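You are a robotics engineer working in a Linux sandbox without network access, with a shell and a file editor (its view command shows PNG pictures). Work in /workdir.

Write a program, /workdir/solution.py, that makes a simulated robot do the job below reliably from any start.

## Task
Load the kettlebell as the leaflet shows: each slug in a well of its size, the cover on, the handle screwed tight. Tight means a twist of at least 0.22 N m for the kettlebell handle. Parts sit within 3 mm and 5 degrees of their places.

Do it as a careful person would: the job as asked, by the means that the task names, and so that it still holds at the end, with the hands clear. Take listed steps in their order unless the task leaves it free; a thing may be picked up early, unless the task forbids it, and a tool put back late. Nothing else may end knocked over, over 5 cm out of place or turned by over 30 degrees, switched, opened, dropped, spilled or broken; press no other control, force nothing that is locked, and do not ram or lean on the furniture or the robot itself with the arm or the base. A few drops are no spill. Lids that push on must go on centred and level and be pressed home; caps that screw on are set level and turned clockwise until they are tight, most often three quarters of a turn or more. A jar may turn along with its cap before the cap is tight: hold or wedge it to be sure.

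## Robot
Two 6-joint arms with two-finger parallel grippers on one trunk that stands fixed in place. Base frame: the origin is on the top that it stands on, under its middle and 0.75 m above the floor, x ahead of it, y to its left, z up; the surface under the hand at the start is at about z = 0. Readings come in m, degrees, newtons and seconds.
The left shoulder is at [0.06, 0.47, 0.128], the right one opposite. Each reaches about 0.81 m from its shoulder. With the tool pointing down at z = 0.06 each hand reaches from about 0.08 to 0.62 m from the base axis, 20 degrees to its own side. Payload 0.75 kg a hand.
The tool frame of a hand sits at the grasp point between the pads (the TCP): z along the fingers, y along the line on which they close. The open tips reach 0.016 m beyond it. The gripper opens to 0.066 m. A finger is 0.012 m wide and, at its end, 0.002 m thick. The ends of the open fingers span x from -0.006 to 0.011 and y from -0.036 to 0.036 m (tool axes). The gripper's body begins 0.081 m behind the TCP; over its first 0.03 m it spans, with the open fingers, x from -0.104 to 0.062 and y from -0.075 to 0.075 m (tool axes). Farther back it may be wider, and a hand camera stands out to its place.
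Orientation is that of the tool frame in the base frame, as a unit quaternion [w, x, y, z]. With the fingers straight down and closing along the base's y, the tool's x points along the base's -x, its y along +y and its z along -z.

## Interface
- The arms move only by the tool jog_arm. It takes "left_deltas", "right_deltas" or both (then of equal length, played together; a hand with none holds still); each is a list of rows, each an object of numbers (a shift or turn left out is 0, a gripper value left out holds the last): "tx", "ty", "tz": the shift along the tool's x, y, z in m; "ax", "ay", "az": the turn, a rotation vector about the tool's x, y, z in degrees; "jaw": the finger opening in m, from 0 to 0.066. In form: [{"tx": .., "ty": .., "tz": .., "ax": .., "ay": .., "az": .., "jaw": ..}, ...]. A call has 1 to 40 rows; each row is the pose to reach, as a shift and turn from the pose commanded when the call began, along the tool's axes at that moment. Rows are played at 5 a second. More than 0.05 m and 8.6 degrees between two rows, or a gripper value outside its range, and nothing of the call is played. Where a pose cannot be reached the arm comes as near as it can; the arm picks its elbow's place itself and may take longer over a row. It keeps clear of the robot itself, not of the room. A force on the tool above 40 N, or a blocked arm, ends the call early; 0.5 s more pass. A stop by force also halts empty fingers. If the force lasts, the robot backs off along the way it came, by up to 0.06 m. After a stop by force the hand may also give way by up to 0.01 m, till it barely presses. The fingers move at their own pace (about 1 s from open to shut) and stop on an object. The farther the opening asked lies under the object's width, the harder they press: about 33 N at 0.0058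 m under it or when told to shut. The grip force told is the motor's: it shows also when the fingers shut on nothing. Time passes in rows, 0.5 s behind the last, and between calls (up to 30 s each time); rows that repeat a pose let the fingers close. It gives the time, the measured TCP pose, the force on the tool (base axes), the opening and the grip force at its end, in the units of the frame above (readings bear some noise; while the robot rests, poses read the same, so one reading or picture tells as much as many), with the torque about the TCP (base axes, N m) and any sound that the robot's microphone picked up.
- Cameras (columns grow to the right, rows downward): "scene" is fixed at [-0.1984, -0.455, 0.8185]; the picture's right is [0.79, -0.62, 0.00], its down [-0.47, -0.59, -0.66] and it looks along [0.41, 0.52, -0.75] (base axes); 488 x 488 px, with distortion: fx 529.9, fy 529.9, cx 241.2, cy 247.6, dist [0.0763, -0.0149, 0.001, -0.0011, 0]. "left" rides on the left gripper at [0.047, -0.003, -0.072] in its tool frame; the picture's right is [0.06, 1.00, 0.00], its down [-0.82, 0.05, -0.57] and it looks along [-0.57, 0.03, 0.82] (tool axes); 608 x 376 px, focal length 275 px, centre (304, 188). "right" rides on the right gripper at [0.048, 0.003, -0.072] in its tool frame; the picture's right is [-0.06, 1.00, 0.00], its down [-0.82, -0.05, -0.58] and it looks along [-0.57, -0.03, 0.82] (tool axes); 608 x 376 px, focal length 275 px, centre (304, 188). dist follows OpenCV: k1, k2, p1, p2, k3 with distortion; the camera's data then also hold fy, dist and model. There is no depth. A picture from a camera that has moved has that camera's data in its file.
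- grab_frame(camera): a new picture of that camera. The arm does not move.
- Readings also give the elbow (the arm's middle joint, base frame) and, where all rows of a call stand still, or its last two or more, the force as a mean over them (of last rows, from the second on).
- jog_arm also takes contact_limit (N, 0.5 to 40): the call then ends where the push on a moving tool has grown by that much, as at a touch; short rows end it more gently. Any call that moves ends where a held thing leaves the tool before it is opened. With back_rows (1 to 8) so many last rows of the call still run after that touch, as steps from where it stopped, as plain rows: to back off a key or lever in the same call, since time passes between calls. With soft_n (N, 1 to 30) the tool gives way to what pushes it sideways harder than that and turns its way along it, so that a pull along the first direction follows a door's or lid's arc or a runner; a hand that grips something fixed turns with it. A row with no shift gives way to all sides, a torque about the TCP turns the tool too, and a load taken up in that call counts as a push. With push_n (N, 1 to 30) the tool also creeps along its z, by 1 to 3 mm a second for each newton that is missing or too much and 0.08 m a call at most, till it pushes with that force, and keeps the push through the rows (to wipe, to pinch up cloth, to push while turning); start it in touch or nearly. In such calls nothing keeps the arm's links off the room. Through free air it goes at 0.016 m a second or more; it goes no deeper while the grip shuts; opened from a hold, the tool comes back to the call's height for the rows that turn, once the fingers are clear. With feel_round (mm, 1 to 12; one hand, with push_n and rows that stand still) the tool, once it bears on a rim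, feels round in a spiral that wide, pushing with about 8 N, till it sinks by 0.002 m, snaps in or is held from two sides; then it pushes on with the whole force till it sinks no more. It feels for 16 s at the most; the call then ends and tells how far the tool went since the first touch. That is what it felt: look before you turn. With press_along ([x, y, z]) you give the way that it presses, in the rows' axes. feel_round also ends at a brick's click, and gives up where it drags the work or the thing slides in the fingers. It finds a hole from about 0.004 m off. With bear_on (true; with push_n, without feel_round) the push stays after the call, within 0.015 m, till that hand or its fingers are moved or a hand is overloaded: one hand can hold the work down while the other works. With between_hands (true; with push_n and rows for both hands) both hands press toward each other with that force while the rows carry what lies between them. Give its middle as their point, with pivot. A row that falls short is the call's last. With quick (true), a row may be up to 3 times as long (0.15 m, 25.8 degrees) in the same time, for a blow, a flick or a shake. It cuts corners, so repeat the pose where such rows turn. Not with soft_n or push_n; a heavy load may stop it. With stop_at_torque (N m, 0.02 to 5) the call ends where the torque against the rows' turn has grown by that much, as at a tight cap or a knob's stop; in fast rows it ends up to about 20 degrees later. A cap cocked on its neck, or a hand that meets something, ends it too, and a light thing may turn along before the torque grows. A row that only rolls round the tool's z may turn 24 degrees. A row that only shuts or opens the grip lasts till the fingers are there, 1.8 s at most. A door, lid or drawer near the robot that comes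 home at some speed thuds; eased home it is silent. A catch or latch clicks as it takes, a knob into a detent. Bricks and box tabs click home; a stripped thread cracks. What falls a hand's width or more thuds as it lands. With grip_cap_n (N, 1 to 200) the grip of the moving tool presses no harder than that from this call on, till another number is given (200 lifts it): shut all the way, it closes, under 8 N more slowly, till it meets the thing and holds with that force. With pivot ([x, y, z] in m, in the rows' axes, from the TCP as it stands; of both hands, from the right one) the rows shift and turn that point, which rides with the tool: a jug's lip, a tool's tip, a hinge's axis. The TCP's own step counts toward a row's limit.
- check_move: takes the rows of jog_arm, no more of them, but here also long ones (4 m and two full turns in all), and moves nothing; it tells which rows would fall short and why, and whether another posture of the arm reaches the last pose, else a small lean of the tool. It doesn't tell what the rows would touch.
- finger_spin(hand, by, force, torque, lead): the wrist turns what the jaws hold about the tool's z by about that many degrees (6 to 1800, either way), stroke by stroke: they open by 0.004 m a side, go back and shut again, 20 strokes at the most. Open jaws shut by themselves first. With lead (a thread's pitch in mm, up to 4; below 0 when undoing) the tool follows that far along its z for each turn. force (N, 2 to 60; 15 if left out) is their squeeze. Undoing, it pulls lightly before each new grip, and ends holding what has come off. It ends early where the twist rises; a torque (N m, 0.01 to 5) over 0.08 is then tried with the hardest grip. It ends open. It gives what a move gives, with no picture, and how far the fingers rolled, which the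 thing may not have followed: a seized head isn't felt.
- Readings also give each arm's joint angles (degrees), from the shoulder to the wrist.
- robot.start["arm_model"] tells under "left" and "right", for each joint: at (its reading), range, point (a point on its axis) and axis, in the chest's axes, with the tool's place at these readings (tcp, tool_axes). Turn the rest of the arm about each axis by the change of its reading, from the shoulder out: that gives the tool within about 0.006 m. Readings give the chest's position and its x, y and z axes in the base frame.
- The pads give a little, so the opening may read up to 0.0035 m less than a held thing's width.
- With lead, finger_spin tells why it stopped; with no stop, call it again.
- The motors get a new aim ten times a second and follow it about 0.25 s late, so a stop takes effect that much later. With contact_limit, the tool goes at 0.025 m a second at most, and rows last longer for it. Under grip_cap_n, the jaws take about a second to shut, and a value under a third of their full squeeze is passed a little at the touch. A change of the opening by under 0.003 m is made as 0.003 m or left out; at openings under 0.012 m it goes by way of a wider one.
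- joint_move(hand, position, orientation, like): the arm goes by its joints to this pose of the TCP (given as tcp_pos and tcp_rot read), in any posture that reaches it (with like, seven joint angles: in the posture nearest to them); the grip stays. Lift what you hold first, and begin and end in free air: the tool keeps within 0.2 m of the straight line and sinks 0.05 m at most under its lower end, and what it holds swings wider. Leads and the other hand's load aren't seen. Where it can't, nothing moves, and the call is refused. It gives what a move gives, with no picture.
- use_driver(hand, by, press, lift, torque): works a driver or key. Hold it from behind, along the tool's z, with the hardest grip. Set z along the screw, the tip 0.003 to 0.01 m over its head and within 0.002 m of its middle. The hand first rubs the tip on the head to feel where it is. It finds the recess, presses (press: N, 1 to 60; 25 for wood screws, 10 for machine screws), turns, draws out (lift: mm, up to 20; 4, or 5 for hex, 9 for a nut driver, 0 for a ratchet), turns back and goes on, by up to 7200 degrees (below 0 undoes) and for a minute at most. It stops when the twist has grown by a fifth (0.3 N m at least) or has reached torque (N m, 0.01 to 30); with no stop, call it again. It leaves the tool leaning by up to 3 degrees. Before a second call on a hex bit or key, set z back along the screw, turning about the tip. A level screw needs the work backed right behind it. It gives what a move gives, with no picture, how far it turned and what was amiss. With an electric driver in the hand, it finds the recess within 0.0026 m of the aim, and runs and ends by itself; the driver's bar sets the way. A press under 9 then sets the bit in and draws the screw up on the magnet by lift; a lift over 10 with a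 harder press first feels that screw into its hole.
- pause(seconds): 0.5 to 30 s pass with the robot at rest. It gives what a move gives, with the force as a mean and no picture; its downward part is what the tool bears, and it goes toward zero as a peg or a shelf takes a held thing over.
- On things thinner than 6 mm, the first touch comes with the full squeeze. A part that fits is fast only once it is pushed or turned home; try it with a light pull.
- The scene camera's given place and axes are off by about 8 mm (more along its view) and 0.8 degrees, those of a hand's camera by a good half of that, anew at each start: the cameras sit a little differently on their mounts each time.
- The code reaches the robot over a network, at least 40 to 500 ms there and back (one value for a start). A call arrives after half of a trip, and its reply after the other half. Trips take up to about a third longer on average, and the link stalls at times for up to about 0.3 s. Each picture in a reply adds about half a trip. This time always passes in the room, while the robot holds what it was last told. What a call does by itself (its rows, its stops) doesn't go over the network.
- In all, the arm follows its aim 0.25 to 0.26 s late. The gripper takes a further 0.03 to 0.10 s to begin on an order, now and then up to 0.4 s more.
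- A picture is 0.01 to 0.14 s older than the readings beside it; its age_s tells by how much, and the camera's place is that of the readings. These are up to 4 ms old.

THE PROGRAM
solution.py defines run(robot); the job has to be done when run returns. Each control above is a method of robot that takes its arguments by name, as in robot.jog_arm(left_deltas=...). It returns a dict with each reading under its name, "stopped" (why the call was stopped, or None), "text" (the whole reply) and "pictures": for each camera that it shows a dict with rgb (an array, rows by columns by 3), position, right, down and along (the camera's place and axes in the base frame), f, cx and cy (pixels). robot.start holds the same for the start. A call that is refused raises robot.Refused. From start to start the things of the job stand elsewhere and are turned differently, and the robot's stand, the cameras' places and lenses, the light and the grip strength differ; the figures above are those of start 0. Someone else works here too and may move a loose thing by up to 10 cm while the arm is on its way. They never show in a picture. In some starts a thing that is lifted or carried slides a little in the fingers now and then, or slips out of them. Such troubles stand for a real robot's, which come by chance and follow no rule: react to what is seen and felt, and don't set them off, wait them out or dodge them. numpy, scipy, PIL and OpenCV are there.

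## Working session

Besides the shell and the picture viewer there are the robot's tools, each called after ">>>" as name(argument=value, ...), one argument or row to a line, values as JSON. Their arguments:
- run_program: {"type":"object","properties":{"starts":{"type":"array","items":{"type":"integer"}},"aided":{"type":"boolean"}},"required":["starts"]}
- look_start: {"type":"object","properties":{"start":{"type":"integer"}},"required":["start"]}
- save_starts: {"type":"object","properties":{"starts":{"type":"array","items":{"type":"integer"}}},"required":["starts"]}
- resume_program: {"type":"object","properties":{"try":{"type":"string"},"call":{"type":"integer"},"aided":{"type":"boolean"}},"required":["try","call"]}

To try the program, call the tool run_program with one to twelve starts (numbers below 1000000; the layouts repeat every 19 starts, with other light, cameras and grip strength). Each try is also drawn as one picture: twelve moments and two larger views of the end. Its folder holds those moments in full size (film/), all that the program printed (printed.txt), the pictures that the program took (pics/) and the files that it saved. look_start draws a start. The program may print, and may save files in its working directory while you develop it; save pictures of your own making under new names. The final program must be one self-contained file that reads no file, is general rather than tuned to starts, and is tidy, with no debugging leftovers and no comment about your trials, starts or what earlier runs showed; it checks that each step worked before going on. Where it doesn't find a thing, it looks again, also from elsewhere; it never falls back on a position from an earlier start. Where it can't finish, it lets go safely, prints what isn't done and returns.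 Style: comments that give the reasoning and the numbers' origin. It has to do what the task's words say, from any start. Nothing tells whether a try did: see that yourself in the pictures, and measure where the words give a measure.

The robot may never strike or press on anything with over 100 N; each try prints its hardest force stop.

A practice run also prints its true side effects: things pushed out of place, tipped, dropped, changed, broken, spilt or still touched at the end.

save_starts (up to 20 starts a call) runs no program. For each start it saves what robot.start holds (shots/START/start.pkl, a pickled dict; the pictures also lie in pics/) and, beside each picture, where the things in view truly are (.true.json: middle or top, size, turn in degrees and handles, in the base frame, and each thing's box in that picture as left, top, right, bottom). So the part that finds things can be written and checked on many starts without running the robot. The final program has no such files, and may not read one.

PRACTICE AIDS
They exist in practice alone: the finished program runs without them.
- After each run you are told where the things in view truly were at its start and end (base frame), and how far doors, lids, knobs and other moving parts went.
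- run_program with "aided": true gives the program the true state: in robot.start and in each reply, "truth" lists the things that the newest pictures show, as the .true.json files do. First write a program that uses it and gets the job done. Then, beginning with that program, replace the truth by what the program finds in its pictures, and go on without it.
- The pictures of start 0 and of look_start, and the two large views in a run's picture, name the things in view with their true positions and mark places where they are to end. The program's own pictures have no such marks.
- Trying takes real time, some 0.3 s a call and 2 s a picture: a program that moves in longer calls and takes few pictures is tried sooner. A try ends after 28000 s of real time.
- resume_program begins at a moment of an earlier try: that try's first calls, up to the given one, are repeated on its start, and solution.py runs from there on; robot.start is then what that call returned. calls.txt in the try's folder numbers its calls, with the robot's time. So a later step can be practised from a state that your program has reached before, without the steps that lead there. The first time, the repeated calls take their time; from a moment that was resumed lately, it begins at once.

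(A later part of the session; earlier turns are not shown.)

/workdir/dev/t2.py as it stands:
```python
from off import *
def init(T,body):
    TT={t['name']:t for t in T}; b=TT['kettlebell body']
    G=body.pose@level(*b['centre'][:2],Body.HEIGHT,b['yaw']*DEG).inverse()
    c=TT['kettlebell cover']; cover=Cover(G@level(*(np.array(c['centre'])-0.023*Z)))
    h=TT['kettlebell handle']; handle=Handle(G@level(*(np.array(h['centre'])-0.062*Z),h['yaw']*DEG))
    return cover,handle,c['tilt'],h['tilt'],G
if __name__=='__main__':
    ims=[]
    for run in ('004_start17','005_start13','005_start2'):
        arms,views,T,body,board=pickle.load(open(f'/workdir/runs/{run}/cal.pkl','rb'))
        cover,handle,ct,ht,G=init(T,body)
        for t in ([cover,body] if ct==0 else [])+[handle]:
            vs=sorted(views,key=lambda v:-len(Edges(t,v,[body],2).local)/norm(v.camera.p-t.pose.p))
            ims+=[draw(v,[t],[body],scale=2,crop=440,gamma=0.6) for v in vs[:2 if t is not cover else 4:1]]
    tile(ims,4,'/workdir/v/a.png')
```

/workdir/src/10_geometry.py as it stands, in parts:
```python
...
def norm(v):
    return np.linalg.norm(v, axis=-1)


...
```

View /workdir/start0/pics/000_scene.png

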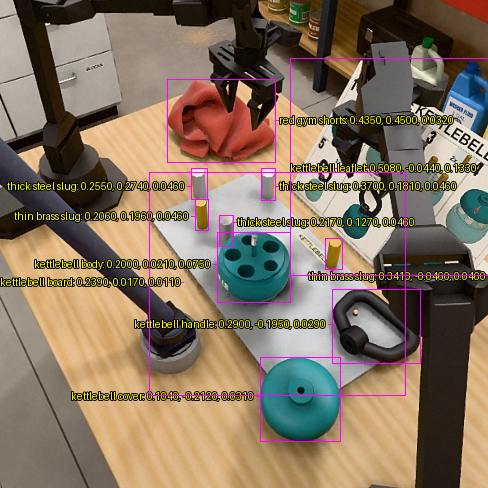

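```bash
cd /workdir && cat shots/0/pics/*scene*.true.json | head -c 5000; ls shots/0/pics; ls -la runs/*; cat dev/t3.py
```

```text
{"time_s": 0.0, "things": [{"name": "kettlebell body", "centre": [0.2, 0.021, 0.075], "size": [0.136, 0.136, 0.126], "yaw": -95.0, "tilt": 0, "foot_top_z": [0.012, 0.138], "box": [217, 232, 290, 302]}, {"name": "thick steel slug", "centre": [0.255, 0.274, 0.046], "size": [0.028, 0.028, 0.068], "yaw": 68.0, "tilt": 0, "foot_top_z": [0.012, 0.08], "box": [191, 168, 207, 199]}, {"name": "thin brass slug", "centre": [0.206, 0.196, 0.046], "size": [0.023, 0.023, 0.068], "yaw": 122.0, "tilt": 0, "foot_top_z": [0.012, 0.08], "box": [195, 199, 208, 230]}, {"name": "thick steel slug", "centre": [0.217, 0.127, 0.046], "size": [0.028, 0.028, 0.068], "yaw": -6.0, "tilt": 0, "foot_top_z": [0.012, 0.08], "box": [219, 215, 233, 246]}, {"name": "thick steel slug", "centre": [0.37, 0.181, 0.046], "size": [0.028, 0.028, 0.068], "yaw": 105.0, "tilt": 0, "foot_top_z": [0.012, 0.08], "box": [261, 168, 275, 200]}, {"name": "thin brass slug", "centre": [0.341, -0.046, 0.046], "size": [0.023, 0.023, 0.068], "yaw": -112.0, "tilt": 0, "foot_top_z": [0.012, 0.08], "box": [325, 238, 342, 269]}, {"name": "kettlebell cover", "centre": [0.104, -0.212, 0.031], "size": [0.128, 0.128, 0.046], "yaw": 42.0, "tilt": 8, "foot_top_z": [-0.001, 0.064], "box": [260, 357, 340, 441]}, {"name": "kettlebell handle", "centre": [0.29, -0.195, 0.029], "size": [0.161, 0.04, 0.124], "yaw": 91.0, "tilt": 96, "foot_top_z": [0.002, 0.055], "box": [332, 289, 420, 363]}, {"name": "kettlebell leaflet", "centre": [0.508, -0.044, 0.133], "size": [0.42, 0.193, 0.265], "yaw": -95.0, "tilt": 0, "foot_top_z": [0.0, 0.265], "box": [290, 58, 491, 275]}, {"name": "kettlebell board", "centre": [0.239, 0.017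, 0.011], "size": [0.52, 0.26, 0.022], "yaw": -95.0, "tilt": 0, "foot_top_z": [0.0, 0.022], "box": [149, 172, 405, 395]}, {"name": "red gym shorts", "centre": [0.435, 0.45, 0.032], "corners": [[0.331, 0.517, 0.036], [0.39, 0.323, 0.002], [0.554, 0.393, 0.008], [0.477, 0.571, 0.005]], "top_z": 0.113, "own_corners": [[0.392, 0.461, 0.001], [0.394, 0.337, 0.002], [0.5, 0.328, 0.006], [0.533, 0.455, 0.002]], "lies_open": 0.18, "neck": [0.458, 0.374, 0.001], "box": [167, 79, 275, 162]}]}000_left.json
000_left.png
000_left.true.json
000_right.json
000_right.png
000_right.true.json
000_scene.json
000_scene.png
000_scene.true.json
runs/002_start2:
total 12
drwxr-xr-x  3 agent agent 4096 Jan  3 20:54 .
drwxr-xr-x 11 agent agent 4096 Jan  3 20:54 ..
drwxr-xr-x  2 agent agent 4096 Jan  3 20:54 pics

runs/003_start0:
total 996
drwxr-xr-x  2 agent agent   4096 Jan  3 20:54 .
drwxr-xr-x 11 agent agent   4096 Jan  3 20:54 ..
-rw-r--r--  1 agent agent    138 Jan  1  1970 calls.txt
-rw-r--r--  1 agent agent 970644 Jan  1  1970 film.png
-rw-r--r--  1 agent agent  22999 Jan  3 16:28 log.pkl
-rw-r--r--  1 agent agent   6298 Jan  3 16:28 printed.txt
-rw-r--r--  1 agent agent   1609 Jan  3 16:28 solution.py

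runs/004_start17:
total 42368
drwxr-xr-x  2 agent agent     4096 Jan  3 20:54 .
drwxr-xr-x 11 agent agent     4096 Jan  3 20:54 ..
-rw-r--r--  1 agent agent     1858 Jan  1  1970 calls.txt
-rw-r--r--  1 agent agent  1301908 Jan  1  1970 film.png
-rw-r--r--  1 agent agent 21410141 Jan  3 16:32 log.pkl
-rw-r--r--  1 agent agent     1227 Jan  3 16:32 printed.txt
-rw-r--r--  1 agent agent     1477 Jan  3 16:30 solution.py
-rw-r--r--  1 agent agent 20644869 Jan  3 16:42 true.pkl

runs/004_start3:
total 26276
drwxr-xr-x  2 agent agent     4096 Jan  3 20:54 .
drwxr-xr-x 11 agent agent     4096 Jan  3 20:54 ..
-rw-r--r--  1 agent agent     1134 Jan  1  1970 calls.txt
-rw-r--r--  1 agent agent  1357167 Jan  1  1970 film.png
-rw-r--r--  1 agent agent 13133513 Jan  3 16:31 log.pkl
-rw-r--r--  1 agent agent     2268 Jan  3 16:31 printed.txt
-rw-r--r--  1 agent agent     1477 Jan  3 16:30 solution.py
-rw-r--r--  1 agent agent 12387733 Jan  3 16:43 true.pkl

runs/004_start5:
total 33028
drwxr-xr-x  2 agent agent     4096 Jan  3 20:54 .
drwxr-xr-x 11 agent agent     4096 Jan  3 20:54 ..
-rw-r--r--  1 agent agent     1421 Jan  1  1970 calls.txt
-rw-r--r--  1 agent agent  1384329 Jan  1  1970 film.png
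-rw-r--r--  1 agent agent 16581201 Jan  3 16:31 log.pkl
-rw-r--r--  1 agent agent     1829 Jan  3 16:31 printed.txt
-rw-r--r--  1 agent agent     1477 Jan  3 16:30 solution.py
-rw-r--r--  1 agent agent 15827972 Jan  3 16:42 true.pkl

runs/005_start10:
total 31600
drwxr-xr-x  2 agent agent     4096 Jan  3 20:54 .
drwxr-xr-x 11 agent agent     4096 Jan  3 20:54 ..
-rw-r--r--  1 agent agent     3315 Jan  1  1970 calls.txt
-rw-r--r--  1 agent agent  1260544 Jan  1  1970 film.png
-rw-r--r--  1 agent agent 21417723 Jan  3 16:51 log.pkl
-rw-r--r--  1 agent agent    21734 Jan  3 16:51 mot.pkl
-rw-r--r--  1 agent agent        0 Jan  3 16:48 printed.txt
-rw-r--r--  1 agent agent     2098 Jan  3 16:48 solution.py
-rw-r--r--  1 agent agent  9637419 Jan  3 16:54 true.pkl

runs/005_start13:
total 31588
drwxr-xr-x  2 agent agent     4096 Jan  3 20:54 .
drwxr-xr-x 11 agent agent     4096 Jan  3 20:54 ..
-rw-r--r--  1 agent agent     3307 Jan  1  1970 calls.txt
-rw-r--r--  1 agent agent  1248117 Jan  1  1970 film.png
-rw-r--r--  1 agent agent 21417725 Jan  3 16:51 log.pkl
-rw-r--r--  1 agent agent    21734 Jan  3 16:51 mot.pkl
-rw-r--r--  1 agent agent        0 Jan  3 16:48 printed.txt
-rw-r--r--  1 agent agent     2098 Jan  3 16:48 solution.py
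-rw-r--r--  1 agent agent  9637397 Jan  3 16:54 true.pkl

runs/005_start2:
total 31536
drwxr-xr-x  2 agent agent     4096 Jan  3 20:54 .
drwxr-xr-x 11 agent agent     4096 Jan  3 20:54 ..
-rw-r--r--  1 agent agent     3301 Jan  1  1970 calls.txt
-rw-r--r--  1 agent agent  1194067 Jan  1  1970 film.png
-rw-r--r--  1 agent agent 21417413 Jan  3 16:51 log.pkl
-rw-r--r--  1 agent agent    21734 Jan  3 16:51 mot.pkl
-rw-r--r--  1 agent agent        0 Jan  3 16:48 printed.txt
-rw-r--r--  1 agent agent     2098 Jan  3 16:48 solution.py
-rw-r--r--  1 agent agent  9637312 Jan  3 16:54 true.pkl

runs/005_start25:
total 31560
drwxr-xr-x  2 agent agent     4096 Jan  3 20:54 .
drwxr-xr-x 11 agent agent     4096 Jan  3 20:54 ..
-rw-r--r--  1 agent agent     3305 Jan  1  1970 calls.txt
-rw-r--r--  1 agent agent  1216933 Jan  1  1970 film.png
-rw-r--r--  1 agent agent 21417744 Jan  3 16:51 log.pkl
-rw-r--r--  1 agent agent    21734 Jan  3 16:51 mot.pkl
-rw-r--r--  1 agent agent        0 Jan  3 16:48 printed.txt
-rw-r--r--  1 agent agent     2098 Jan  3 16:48 solution.py
-rw-r--r--  1 agent agent  9637402 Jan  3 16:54 true.pkl
from off import *
from t2 import init
from scipy.optimize import least_squares
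RUNS=('004_start17','004_start5','004_start3','005_start13','005_start2','005_start25','005_start10')
D=[pickle.load(open(f'/workdir/runs/{r}/cal.pkl','rb')) for r in RUNS]
def rays(e,ok,span=0.02):
    v=e.view; d=unit(np.c_[(e.found[ok]-v.centre)/v.focal,np.ones(ok.sum())])@v.camera.R.T
    P=e.thing.pose@e.local[ok]; s=((P-v.camera.p)*d).sum(1)
    return e.thing.pose.local(v.camera.p+(s[:,None]+np.linspace(-span,span,41))[...,None]*d[:,None])
def smooth(c,n=4):
    from scipy.interpolate import CubicSpline
    return CubicSpline(np.arange(len(c)),c)(np.linspace(0,len(c)-1,(len(c)-1)*n+1))
which=sys.argv[1]
if which=='handle':
    Handle.HALF_LOOP=np.array([[20,15],[35,18],[48,25],[58,42],[66,62],[69,80],[65,96],[52,105],[30,106],[0,106]])*MM; Handle.HUB_TOP=0.028
    H=[]
    for (arms,views,T,body,board),run in zip(D,RUNS):
        cover,handle,ct,ht,G=init(T,body); t={x['name']:x for x in T}['kettlebell handle']
        vs=[v for v in views if v.shows(v.project(handle.pose.p[None])[0])[0] and norm(v.camera.p-handle.pose.p)<0.36]
        best=None
        for sg in ([1] if ht==0 else [1,-1]):
            R=turn(t['yaw']*DEG*Z)@turn(sg*ht*DEG*X); h=Handle(G@Pose(R,t['centre']-R@[0,0,0.062]))
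            f=fit({h:slack([3,3,3] if ht else [.1,.1,2],[5,5,5] if ht else [2,2,0.1])},vs,(10,6,4),solids=[body]); a=agreement(f)[0]
            if best is None or a>best[0]: best=(a,h)
        H.append((best[1],vs,body,ht)); print(run,ht,len(vs),best[0])
    for it,span in enumerate((6,4,3,2,2)):
        L=[];HB=[]
        for h,vs,body,ht in H:
            for e in fit({h:slack([3,3,3] if ht else [.1,.1,2],[5,5,5] if ht else [2,2,0.05])},vs,(span,),solids=[body]):
                ok=e.strength>10
                if ok.any(): L.append(rays(e,ok,0.012)[:,::2])
        L=np.vstack(L); L[...,0]=np.abs(L[...,0]); L=L[::2]; c0=Handle.HALF_LOOP.copy()
        tan=unit(np.gradient(c0,axis=0)); nr=tan[:,::-1]*[1,-1]; nr[-1]=[0,1]
        def setp(v): return c0+nr*v[:len(c0),None]*MM
        def res(v):
            loop=np.insert(setp(v),1,0,axis=1); a=(path_distance(L,loop)-v[-3]*MM).min(1); b=cylinder_distance(L,v[-2]*MM,0,v[-1]*MM).min(1)
            return np.minimum(a,b)/MM
        s=least_squares(res,np.r_[np.zeros(len(c0)),Handle.TUBE/MM,Handle.HUB_RADIUS/MM,Handle.HUB_TOP/MM],loss='cauchy',f_scale=span/5,max_nfev=6,diff_step=None)
        Handle.HALF_LOOP=setp(s.x); Handle.TUBE,Handle.HUB_RADIUS,Handle.HUB_TOP=s.x[-3:]*MM; print(np.median(np.abs(s.fun)),s.x[-3:])
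    print(np.round(Handle.HALF_LOOP/MM,1).tolist()); ims=[]
    for h,vs,body,ht in H:
        print(ht,h.pose.p/MM,h.pose.tilt/DEG)
        vs=sorted(vs,key=lambda v:-len(Edges(h,v,[body],2).local)/norm(v.camera.p-h.pose.p)); ims+=[draw(v,[h],[body],scale=2,crop=440,gamma=0.6) for v in vs[:1]]
    tile(ims,4,'/workdir/v/a.png')
else:
    Cover.PROFILE=np.array([[63.5,0],[64,6],[63.5,14],[61.5,22],[57,29],[50,34],[40,36],[20,36.5]])*MM
    C=[]
    for (arms,views,T,body,board),run in zip(D,RUNS):
        cover,handle,ct,ht,G=init(T,body)
        if ct==0: C.append((cover,[v for v in views if v.shows(v.project(cover.pose.p[None])[0])[0]],body))
    def polyd(P,prof):
        f=np.stack([np.hypot(P[...,0],P[...,1]),0*P[...,0],P[...,2]],-1); pp=np.insert(np.vstack([[0,prof[0,1]],prof,[0,prof[-1,1]]]),1,0,axis=1)
        return path_distance(f,pp)*np.sign(lathe_distance(P,prof))
    class Bowl(Body):
        def edges(self,eye,view): return [(lathe_outline(Body.PROFILE,eye,48),FROM_TEAL),(rim(Body.PROFILE[-1,1]*Z,Body.PROFILE[-1,0],eye,48),FROM_TEAL)]
    for cls,items in ((Cover,C),(Body,[(Bowl(d[3].pose),d[1][::2],d[3]) for d in D])):
      for span in (6,4,3,2):
        L=[]
        for c,vs,body in items:
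            for e in (fit({c:slack([.05,.05,0],[2,2,0.05])},vs,(span,),solids=[body]) if cls is Cover else [Edges(c,v,(),span) for v in vs]):
                ok=(e.strength>10)&(norm(e.local[:,:2])>0.03)
                if ok.any(): L.append(rays(e,ok,0.02)[:,::2])
        L=np.vstack(L); c0=cls.PROFILE.copy(); nr=unit(np.gradient(c0,axis=0))[:,::-1]*[1,-1]
        if cls is Cover: nr[0]=[1,0]
        s=least_squares(lambda v:np.r_[polyd(L,c0+nr*v[:,None]*MM).min(1)/MM,v*0.5],np.zeros(len(c0)),loss='cauchy',f_scale=span/5,max_nfev=8)
        cls.PROFILE=c0+nr*s.x[:,None]*MM
      print(np.median(np.abs(s.fun)),np.round(cls.PROFILE/MM,1).tolist())
    for span in (3,2):
      for name,r0,z0 in (('bore',5.5,46),('boss',19,46)):
        class Ring(Cover):
            def edges(self,eye,view): return [(rim(z0*MM*Z,r0*MM,eye,24),TO_TEAL if name=='bore' else ANY)]
        L=np.vstack([rays(e,e.strength>4)[:,[0,-1]] for c,vs,b in C for e in [Edges(Ring(c.pose),v,(),span) for v in vs] if (e.strength>4).any()])
        def res(v):
            s=(v[1]*MM-L[:,0,2])/(L[:,1,2]-L[:,0,2]); return norm((L[:,0]+s[:,None]*(L[:,1]-L[:,0]))[:,:2])/MM-v[0]
        s=least_squares(res,[r0,z0],loss='cauchy',f_scale=0.4); print(name,s.x,np.median(np.abs(s.fun)))
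```

```bash
cd /workdir && cat tools_sheet.py; python3 tools_sheet.py v/a.png 5 0.8 $(for i in $(seq 0 18); do echo shots/$i/pics/000_scene.png; done); python3 - <<'E'
import json
for i in range(19):
    T={}
    for c in ('scene','left','right'):
        for t in json.load(open(f'/workdir/shots/{i}/pics/000_{c}.true.json'))['things']:
            T[(t['name'],tuple(t['centre']))]=t
    s=f'{i:2d} '
    for k,t in sorted(T.items()):
        n=t['name'].replace('kettlebell ','').replace('thick ','').replace('thin ','').replace(' slug','')[:3]
        if n=='red': continue
        s+=f"{n}({t['centre'][0]*100:.0f},{t['centre'][1]*100:.0f}"+(f",y{t['yaw']:.0f}" if n in('han','lea','boa') or t.get('tilt',0)>20 else '')+(f",t{t['tilt']}" if t.get('tilt',0)>2 else '')+') '
    print(s)
E
```

```text
import cv2, numpy as np, sys
def sheet(files, out, cols, scale=1.0):
    ims=[cv2.imread(f) for f in files]
    ims=[cv2.resize(i,None,fx=scale,fy=scale,interpolation=cv2.INTER_CUBIC if scale>1 else cv2.INTER_AREA) for i in ims]
    h=max(i.shape[0] for i in ims); w=max(i.shape[1] for i in ims)
    rows=(len(ims)+cols-1)//cols
    S=np.zeros((rows*h,cols*w,3),np.uint8)
    for k,i in enumerate(ims):
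        S[k//cols*h:k//cols*h+i.shape[0],k%cols*w:k%cols*w+i.shape[1]]=i
        cv2.putText(S,'/'.join(files[k].split('/')[-3:])[-34:],(k%cols*w+3,k//cols*h+14),0,0.45,(0,255,255),1)
    cv2.imwrite(out,S)
if __name__=='__main__':
    sheet(sys.argv[4:],sys.argv[1],int(sys.argv[2]),float(sys.argv[3]))
 0 boa(24,2,y-95) bod(20,2) cov(10,-21,t8) han(29,-20,y91,t96) lea(51,-4,y-95) ste(22,13) ste(26,27) ste(37,18) bra(21,20) bra(34,-5) 
 1 boa(26,-0,y-96) bod(22,0) cov(18,-25) han(34,-18,y-117,t96) lea(52,-3,y-96) ste(26,18) ste(33,30,y177,t90) ste(37,5) bra(25,27) bra(32,3) 
 2 boa(37,2,y-91) bod(33,2) cov(26,-20,t10) han(44,-15,y-91) lea(62,2,y-91) ste(27,24) ste(41,14) ste(42,21) bra(28,20) bra(49,18) 
 3 boa(30,-3,y-94) bod(32,-1) cov(15,-16,t10) han(35,-27,y103,t94) lea(57,-4,y-94) ste(35,15) ste(36,22) ste(44,18) bra(23,12) bra(43,10) 
 4 boa(22,3,y-88) bod(26,4) cov(12,-15) han(30,-14,y-88) lea(51,-1,y-81) ste(5,26,y-87,t90) ste(22,23) ste(24,-8) bra(12,8) bra(40,-16,y-108,t90) 
 5 boa(34,-1,y-97) bod(30,-1) cov(22,-20) han(38,-18,y-97) lea(63,-3,y-94) ste(23,28) ste(45,4) ste(49,-7,y-97,t90) bra(28,25) bra(37,8) 
 6 boa(22,-4,y-91) bod(18,-3) cov(12,-24) han(32,-25,y-110,t82) lea(48,-4,y-91) ste(22,15) ste(23,21) ste(30,3) bra(16,25) bra(32,10) 
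 7 boa(28,-4,y-91) bod(32,-4) cov(14,-23,t10) han(33,-25,y19,t96) lea(53,-4,y-90) ste(31,26,y-174,t90) ste(40,8) ste(41,14) bra(10,19,y94,t90) bra(24,12) 
 8 boa(25,-7,y-95) bod(21,-6) cov(14,-22) han(32,-26,y101,t96) lea(51,-8,y-95) ste(20,19) ste(35,-3) ste(39,11) bra(10,18,y-96,t90) bra(35,-9) 
 9 boa(21,-1,y-85) bod(24,2) cov(12,-24,t10) han(30,-17,y-85) lea(48,3,y-85) ste(9,14) ste(25,21) ste(30,20) bra(14,20) bra(22,14) 
10 boa(23,-0,y-95) bod(19,0) cov(6,-15,t9) han(31,-18,y-118,t96) lea(48,-3,y-95) ste(33,-3) ste(34,29,y178,t90) ste(35,19) bra(10,18) bra(24,15) 
11 boa(33,0,y-91) bod(29,0) cov(23,-23,t9) han(45,6,y91,t93) lea(59,-0,y-91) ste(26,-12) ste(31,11) ste(41,-9) bra(16,21,y-93,t90) bra(39,-2) 
12 boa(28,-12,y-90) bod(32,-12) cov(24,-36) han(38,-34,y93,t102) lea(55,-12,y-89) ste(9,8,y95,t90) ste(26,9) ste(33,8) bra(15,3) bra(39,4) 
13 boa(25,0,y-96) bod(21,1) cov(13,-23,t9) han(30,-17,y-96) lea(50,-2,y-96) ste(7,-8,y84,t90) ste(31,12) ste(38,22) bra(17,31,y-12,t90) bra(34,3) 
14 boa(23,-2,y-95) bod(19,-2) cov(21,-26) han(33,-8,y-107,t90) lea(49,-4,y-96) ste(11,14) ste(34,-19) ste(36,10) bra(11,24) bra(41,16,y-162,t48) 
15 boa(23,-2,y-93) bod(19,-1) cov(18,-24) han(29,-18,y-93) lea(49,-3,y-94) ste(13,15) ste(27,14) ste(29,19) bra(27,28,y-2,t90) bra(40,6,y121,t46) 
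16 boa(24,5,y-96) bod(30,6) cov(18,-18) han(29,-12,y-96) lea(51,4,y-99) ste(18,22) ste(25,-8) ste(31,24) bra(14,-4) bra(38,24) 
17 boa(29,-2,y-94) bod(25,-2) cov(15,-18) han(34,-19,y-94) lea(56,-0,y-98) ste(17,18) ste(32,16) ste(37,-4) bra(26,24) bra(41,-9) 
18 boa(25,-5,y-83) bod(21,-5) cov(18,-23) han(36,-18,y113,t96) lea(51,-2,y-83) ste(16,4) ste(22,6) ste(31,1) bra(11,8) bra(20,10) 
```

View /workdir/v/a.png

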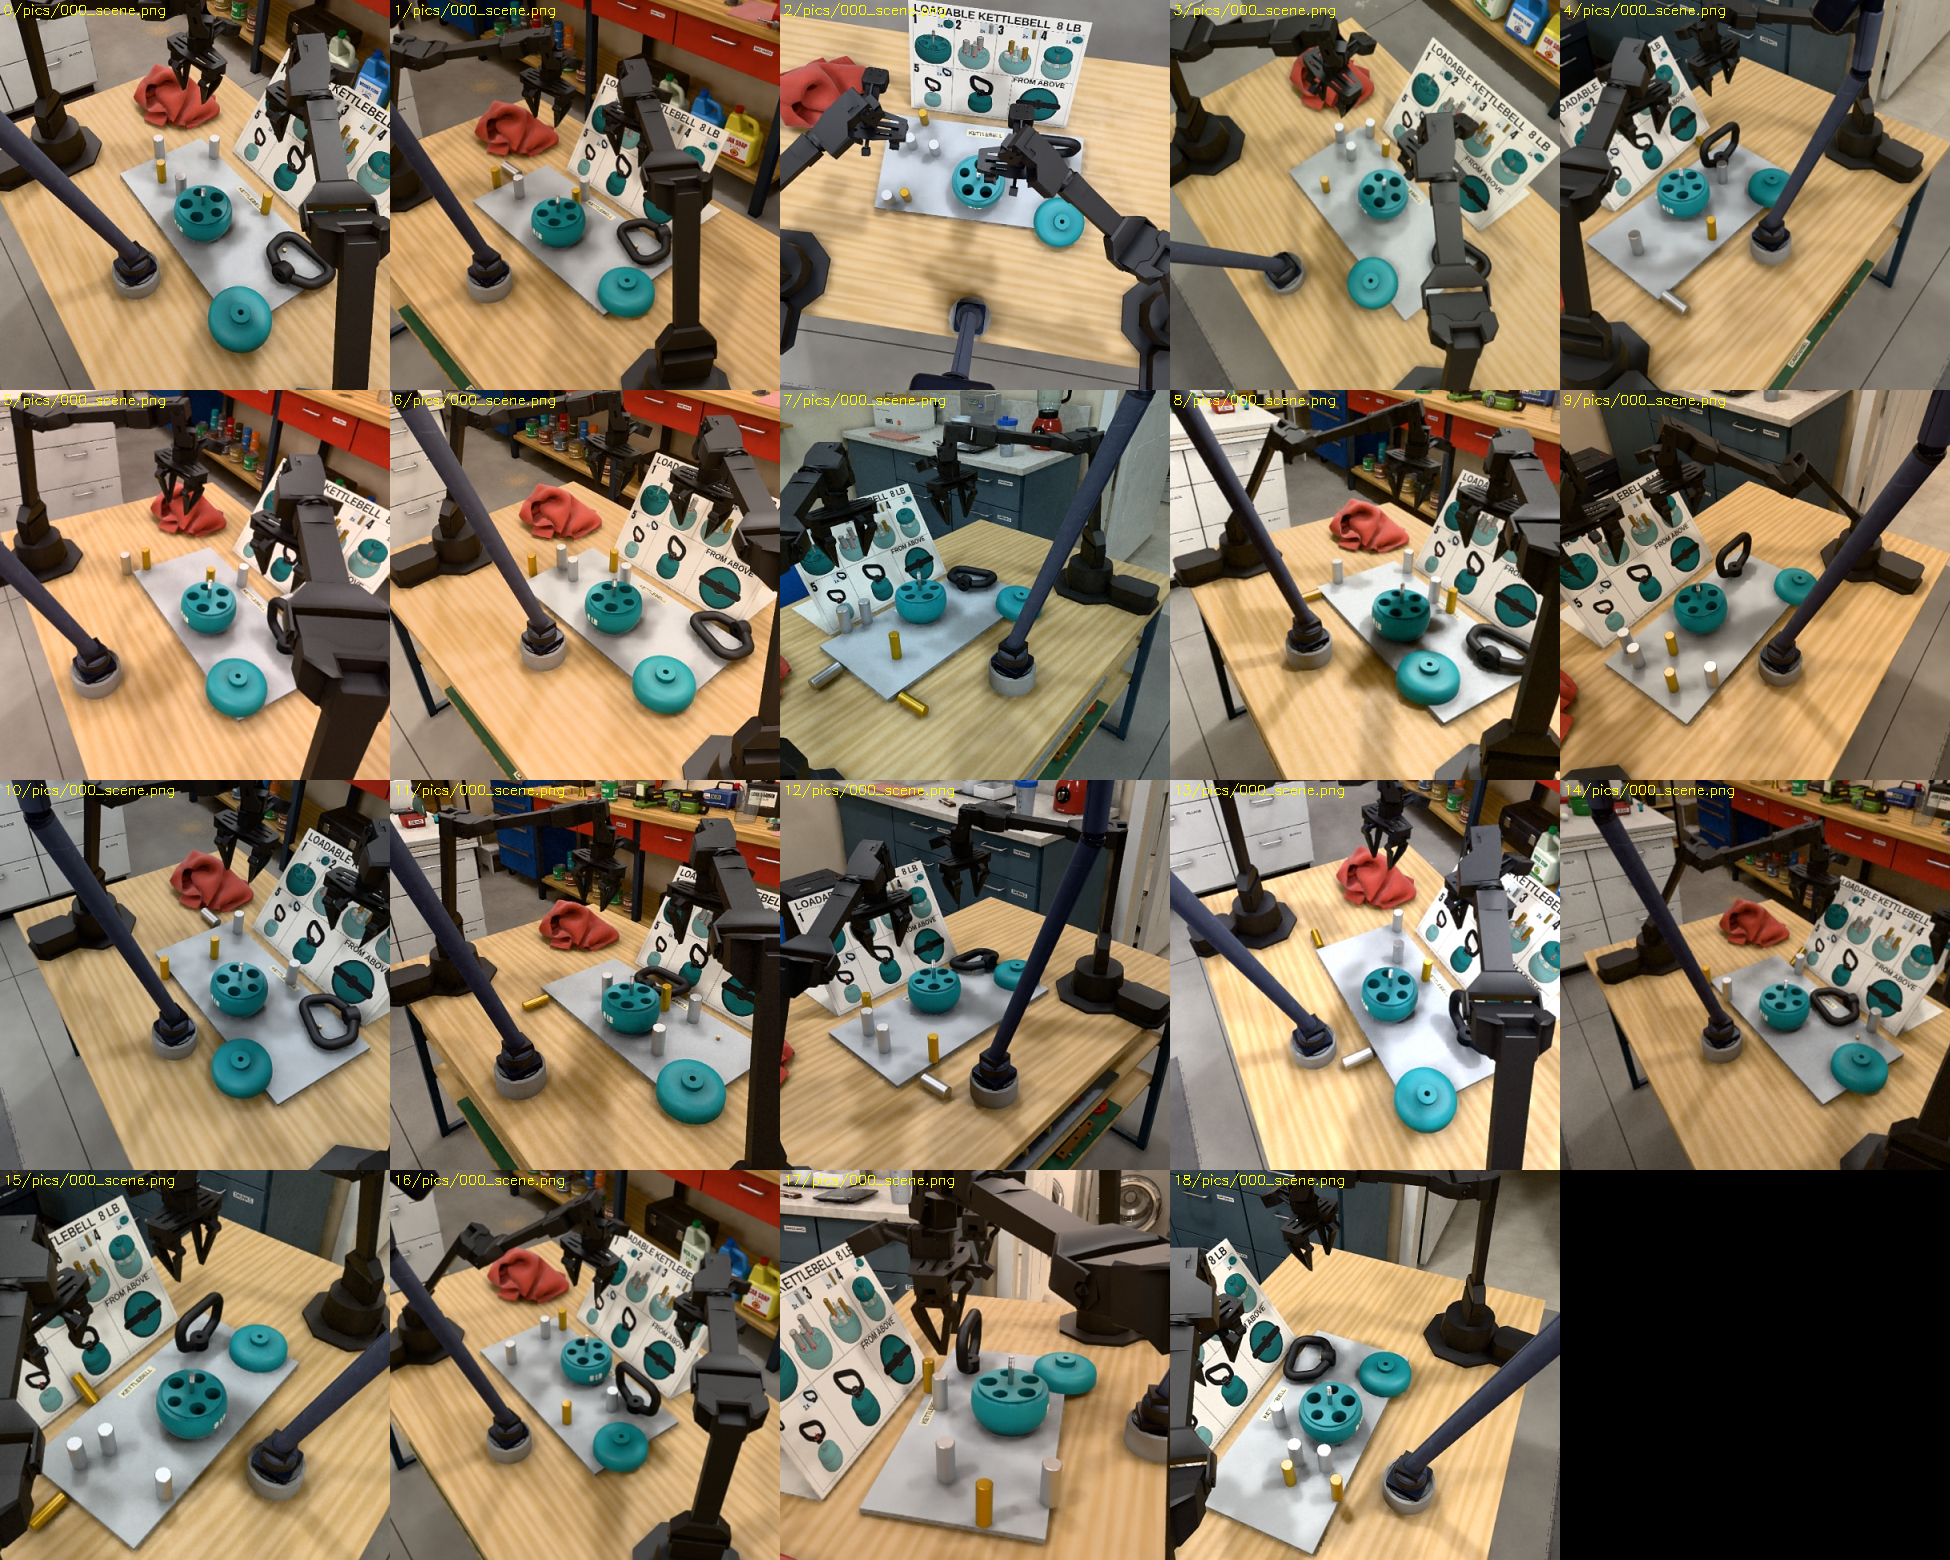

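```bash
cd /workdir && rm -f runs/*/true.pkl && python3 - <<'E'
import pickle,numpy as np
np.set_printoptions(precision=2,suppress=True,linewidth=200)
for r in ('005_start2','005_start13'):
    m=pickle.load(open(f'runs/{r}/mot.pkl','rb'))
    print(m[0][2], 'lag0',m[0][2]-m[0][3])
    for j in range(6):
        x=[e for e in m if e[0]==j]
        print(j,'cmd ',np.array([e[2][j] for e in x])-x[0][2][j]); print('  read',np.array([e[3][j] for e in x])-x[0][2][j])
l=pickle.load(open('runs/005_start2/log.pkl','rb'))
print(l[3]['read'])
E
```

```text
[58.07 20.2  69.65 -0.   90.16  8.07] lag0 [-0.2   0.48  0.08  0.47 -0.05 -0.14]
0 cmd  [ 0.    1.    1.5   1.62  1.75  1.62  1.5   1.25  1.    0.75  0.5   0.25 -0.25]
  read [0.2  0.96 1.62 1.67 1.77 1.78 1.77 1.45 1.43 1.05 0.75 0.56 0.02]
1 cmd  [ 0.    1.    1.5   1.62  1.75  1.62  1.5   1.25  1.    0.75  0.5   0.25 -0.25]
  read [-0.03  0.62  1.16  1.24  1.24  1.24  1.24  1.21  1.27  1.22  1.22  1.29  1.24]
2 cmd  [ 0.    1.    1.5   1.62  1.75  1.62  1.5   1.25  1.    0.75  0.5   0.25 -0.25]
  read [-0.01  0.8   1.31  1.67  1.67  1.67  1.67  1.65  1.17  1.11  0.55  0.3   0.25]
3 cmd  [ 0.    2.    3.    3.25  3.5   3.25  3.    2.5   2.    1.5   1.    0.5  -0.5 ]
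  read [-0.4   1.35  2.43  2.59  3.1   2.94  2.94  2.15  2.05  1.07  0.78  0.37 -0.46]
4 cmd  [ 0.    2.    3.    3.25  3.5   3.25  3.    2.5   2.    1.5   1.    0.5  -0.5 ]
  read [-0.04  1.53  2.65  2.66  3.02  3.02  3.02  2.75  1.65  1.66  0.82  0.75  0.01]
5 cmd  [ 0.    2.    3.    3.25  3.5   3.25  3.    2.5   2.    1.5   1.    0.5  -0.5 ]
  read [ 0.13  1.83  2.6   3.25  3.49  3.48  3.11  2.56  2.31  1.98  1.47  1.08 -0.3 ]
[72.9   9.64 84.94 -0.   85.42 22.9 ] lag0 [-0.27  0.49 -0.42  0.63 -0.43 -0.41]
0 cmd  [ 0.    1.    1.5   1.62  1.75  1.62  1.5   1.25  1.    0.75  0.5   0.25 -0.25]
  read [ 0.27  1.08  1.61  1.75  1.81  1.87  1.87  1.68  1.43  1.17  0.98  0.7  -0.01]
1 cmd  [ 0.    1.    1.5   1.62  1.75  1.62  1.5   1.25  1.    0.75  0.5   0.25 -0.25]
  read [-0.21  0.54  0.92  1.09  1.12  1.12  1.12  1.14  1.11  1.15  1.1   1.21  1.18]
2 cmd  [ 0.    1.    1.5   1.62  1.75  1.62  1.5   1.25  1.    0.75  0.5   0.25 -0.25]
  read [0.1  0.58 1.18 1.22 1.39 1.44 1.44 1.57 1.49 0.93 0.85 0.81 0.63]
3 cmd  [ 0.    2.    3.    3.25  3.5   3.25  3.    2.5   2.    1.5   1.    0.5  -0.5 ]
  read [-0.57  1.14  2.11  2.43  2.74  2.74  2.74  1.93  1.69  1.45  0.63  0.63 -0.91]
4 cmd  [ 0.    2.    3.    3.25  3.5   3.25  3.    2.5   2.    1.5   1.    0.5  -0.5 ]
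  read [0.25 1.53 3.1  3.17 3.17 3.17 3.17 2.85 2.   2.03 1.5  0.9  0.04]
5 cmd  [ 0.    2.    3.    3.25  3.5   3.25  3.    2.5   2.    1.5   1.    0.5  -0.5 ]
  read [0.65 1.71 3.48 3.48 3.48 3.48 3.48 3.08 2.57 2.   1.64 0.99 0.12]
{'stopped': None, 'text': "time_s: 25.4\nleft_tcp_pos: [0.3116, 0.072, 0.2254]\nleft_tcp_rot: [0.145, 0.985, 0.049, 0.084]\nleft_ft_force: [3.1, -5.3, 2.5]\nleft_mean force: [4.61, -6.05, 2.72]\nleft_wrist_torque: [0.15, 0.13, -0.01]\nleft_opening: 0.066\nleft_gripper_force: 0.0\nleft_joint angles: [57.8, 8.8, 0.0, 81.5, -0.3, 70.4, -116.5]\nleft_elbow: [0.116, 0.3811, 0.415]\nright_tcp_pos: [0.3751, -0.4448, 0.3075]\nright_tcp_rot: [0.036, -0.04, 0.998, 0.01]\nright_ft_force: [2.3, 0.1, 0.4]\nright_mean force: [3.09, 0.4, 1.02]\nright_wrist_torque: [-0.03, -0.12, -0.01]\nright_opening: 0.066\nright_gripper_force: 0.0\nright_joint angles: [3.9, -9.3, 0.0, 85.2, 1.1, 99.9, -0.5]\nright_elbow: [0.071, -0.469, 0.434]\nleft joints allow a turn about the tool's z of: [50.0, -290.0]\nchest position: [-0.0, -0.0, 0.1279]\nchest axes: [[1.0, 0.0, 0.0], [0.0, 1.0, 0.0], [0.0, 0.0, 1.0]]", 'time_s': 25.4, 'left_tcp_pos': [0.3116, 0.072, 0.2254], 'left_tcp_rot': [0.145, 0.985, 0.049, 0.084], 'left_ft_force': [3.1, -5.3, 2.5], 'left_mean force': [4.61, -6.05, 2.72], 'left_wrist_torque': [0.15, 0.13, -0.01], 'left_opening': 0.066, 'left_gripper_force': 0.0, 'left_joint angles': [57.8, 8.8, 0.0, 81.5, -0.3, 70.4, -116.5], 'left_elbow': [0.116, 0.3811, 0.415], 'right_tcp_pos': [0.3751, -0.4448, 0.3075], 'right_tcp_rot': [0.036, -0.04, 0.998, 0.01], 'right_ft_force': [2.3, 0.1, 0.4], 'right_mean force': [3.09, 0.4, 1.02], 'right_wrist_torque': [-0.03, -0.12, -0.01], 'right_opening': 0.066, 'right_gripper_force': 0.0, 'right_joint angles': [3.9, -9.3, 0.0,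 85.2, 1.1, 99.9, -0.5], 'right_elbow': [0.071, -0.469, 0.434], "left joints allow a turn about the tool's z of": [50.0, -290.0], 'chest position': [-0.0, -0.0, 0.1279], 'chest axes': [[1.0, 0.0, 0.0], [0.0, 1.0, 0.0], [0.0, 0.0, 1.0]]}
```

```bash
cd /workdir && python3 - <<'E'
import pickle,numpy as np,cv2
from scipy.optimize import least_squares
# pole centre pixels read from the sheet (scale .8, tile 390)
obs={0:[(115,252),(10,165)],4:[(1775-1560,215),(1815-1560,120)],7:[(1015-780,640-390),(1100-780,460-390)],9:[(1795-1560,630-390),(1900-1560,490-390)],13:[(1305-1170,1015-780),(1200-1170,885-780)],2:[(968-780,340),(972-780,370)]}
N=[]
for s,px in obs.items():
    P=pickle.load(open(f'shots/{s}/start.pkl','rb'))['pictures']['scene']
    R=np.column_stack([P['right'],P['down'],P['along']]); K=np.array([[P['f'],0,P['cx']],[0,P['f'],P['cy']],[0,0,1]])
    u=cv2.undistortPoints(np.array(px,float)[:,None]/0.8,K,np.array(P.get('dist',[0]*5),float))[:,0]
    for a in u: N.append((np.array(P['position']),R@np.r_[a,1]))
def res(v):
    o=np.array([v[0],0,0]);d=np.array([v[1],0,1]); return [np.dot(c-o,np.cross(d,r))/np.linalg.norm(np.cross(d,r)) for c,r in N]
s=least_squares(res,[0,0]); print(s.x,np.round(s.fun,3))
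ims=[]
for k in (17,15,2):
    P=pickle.load(open(f'shots/{k}/start.pkl','rb'))['pictures']
    ims.append(cv2.resize((255*(P['scene']['rgb'][...,::-1]/255.)**0.55).astype(np.uint8),(730,730),interpolation=cv2.INTER_CUBIC))
cv2.imwrite('v/a.png',np.hstack(ims))
E
```

```text
[ 0.03154443 -0.31245218] [ 0.019  0.032  0.018  0.032  0.002  0.003 -0.007 -0.013 -0.004 -0.015
  0.015  0.029]
```

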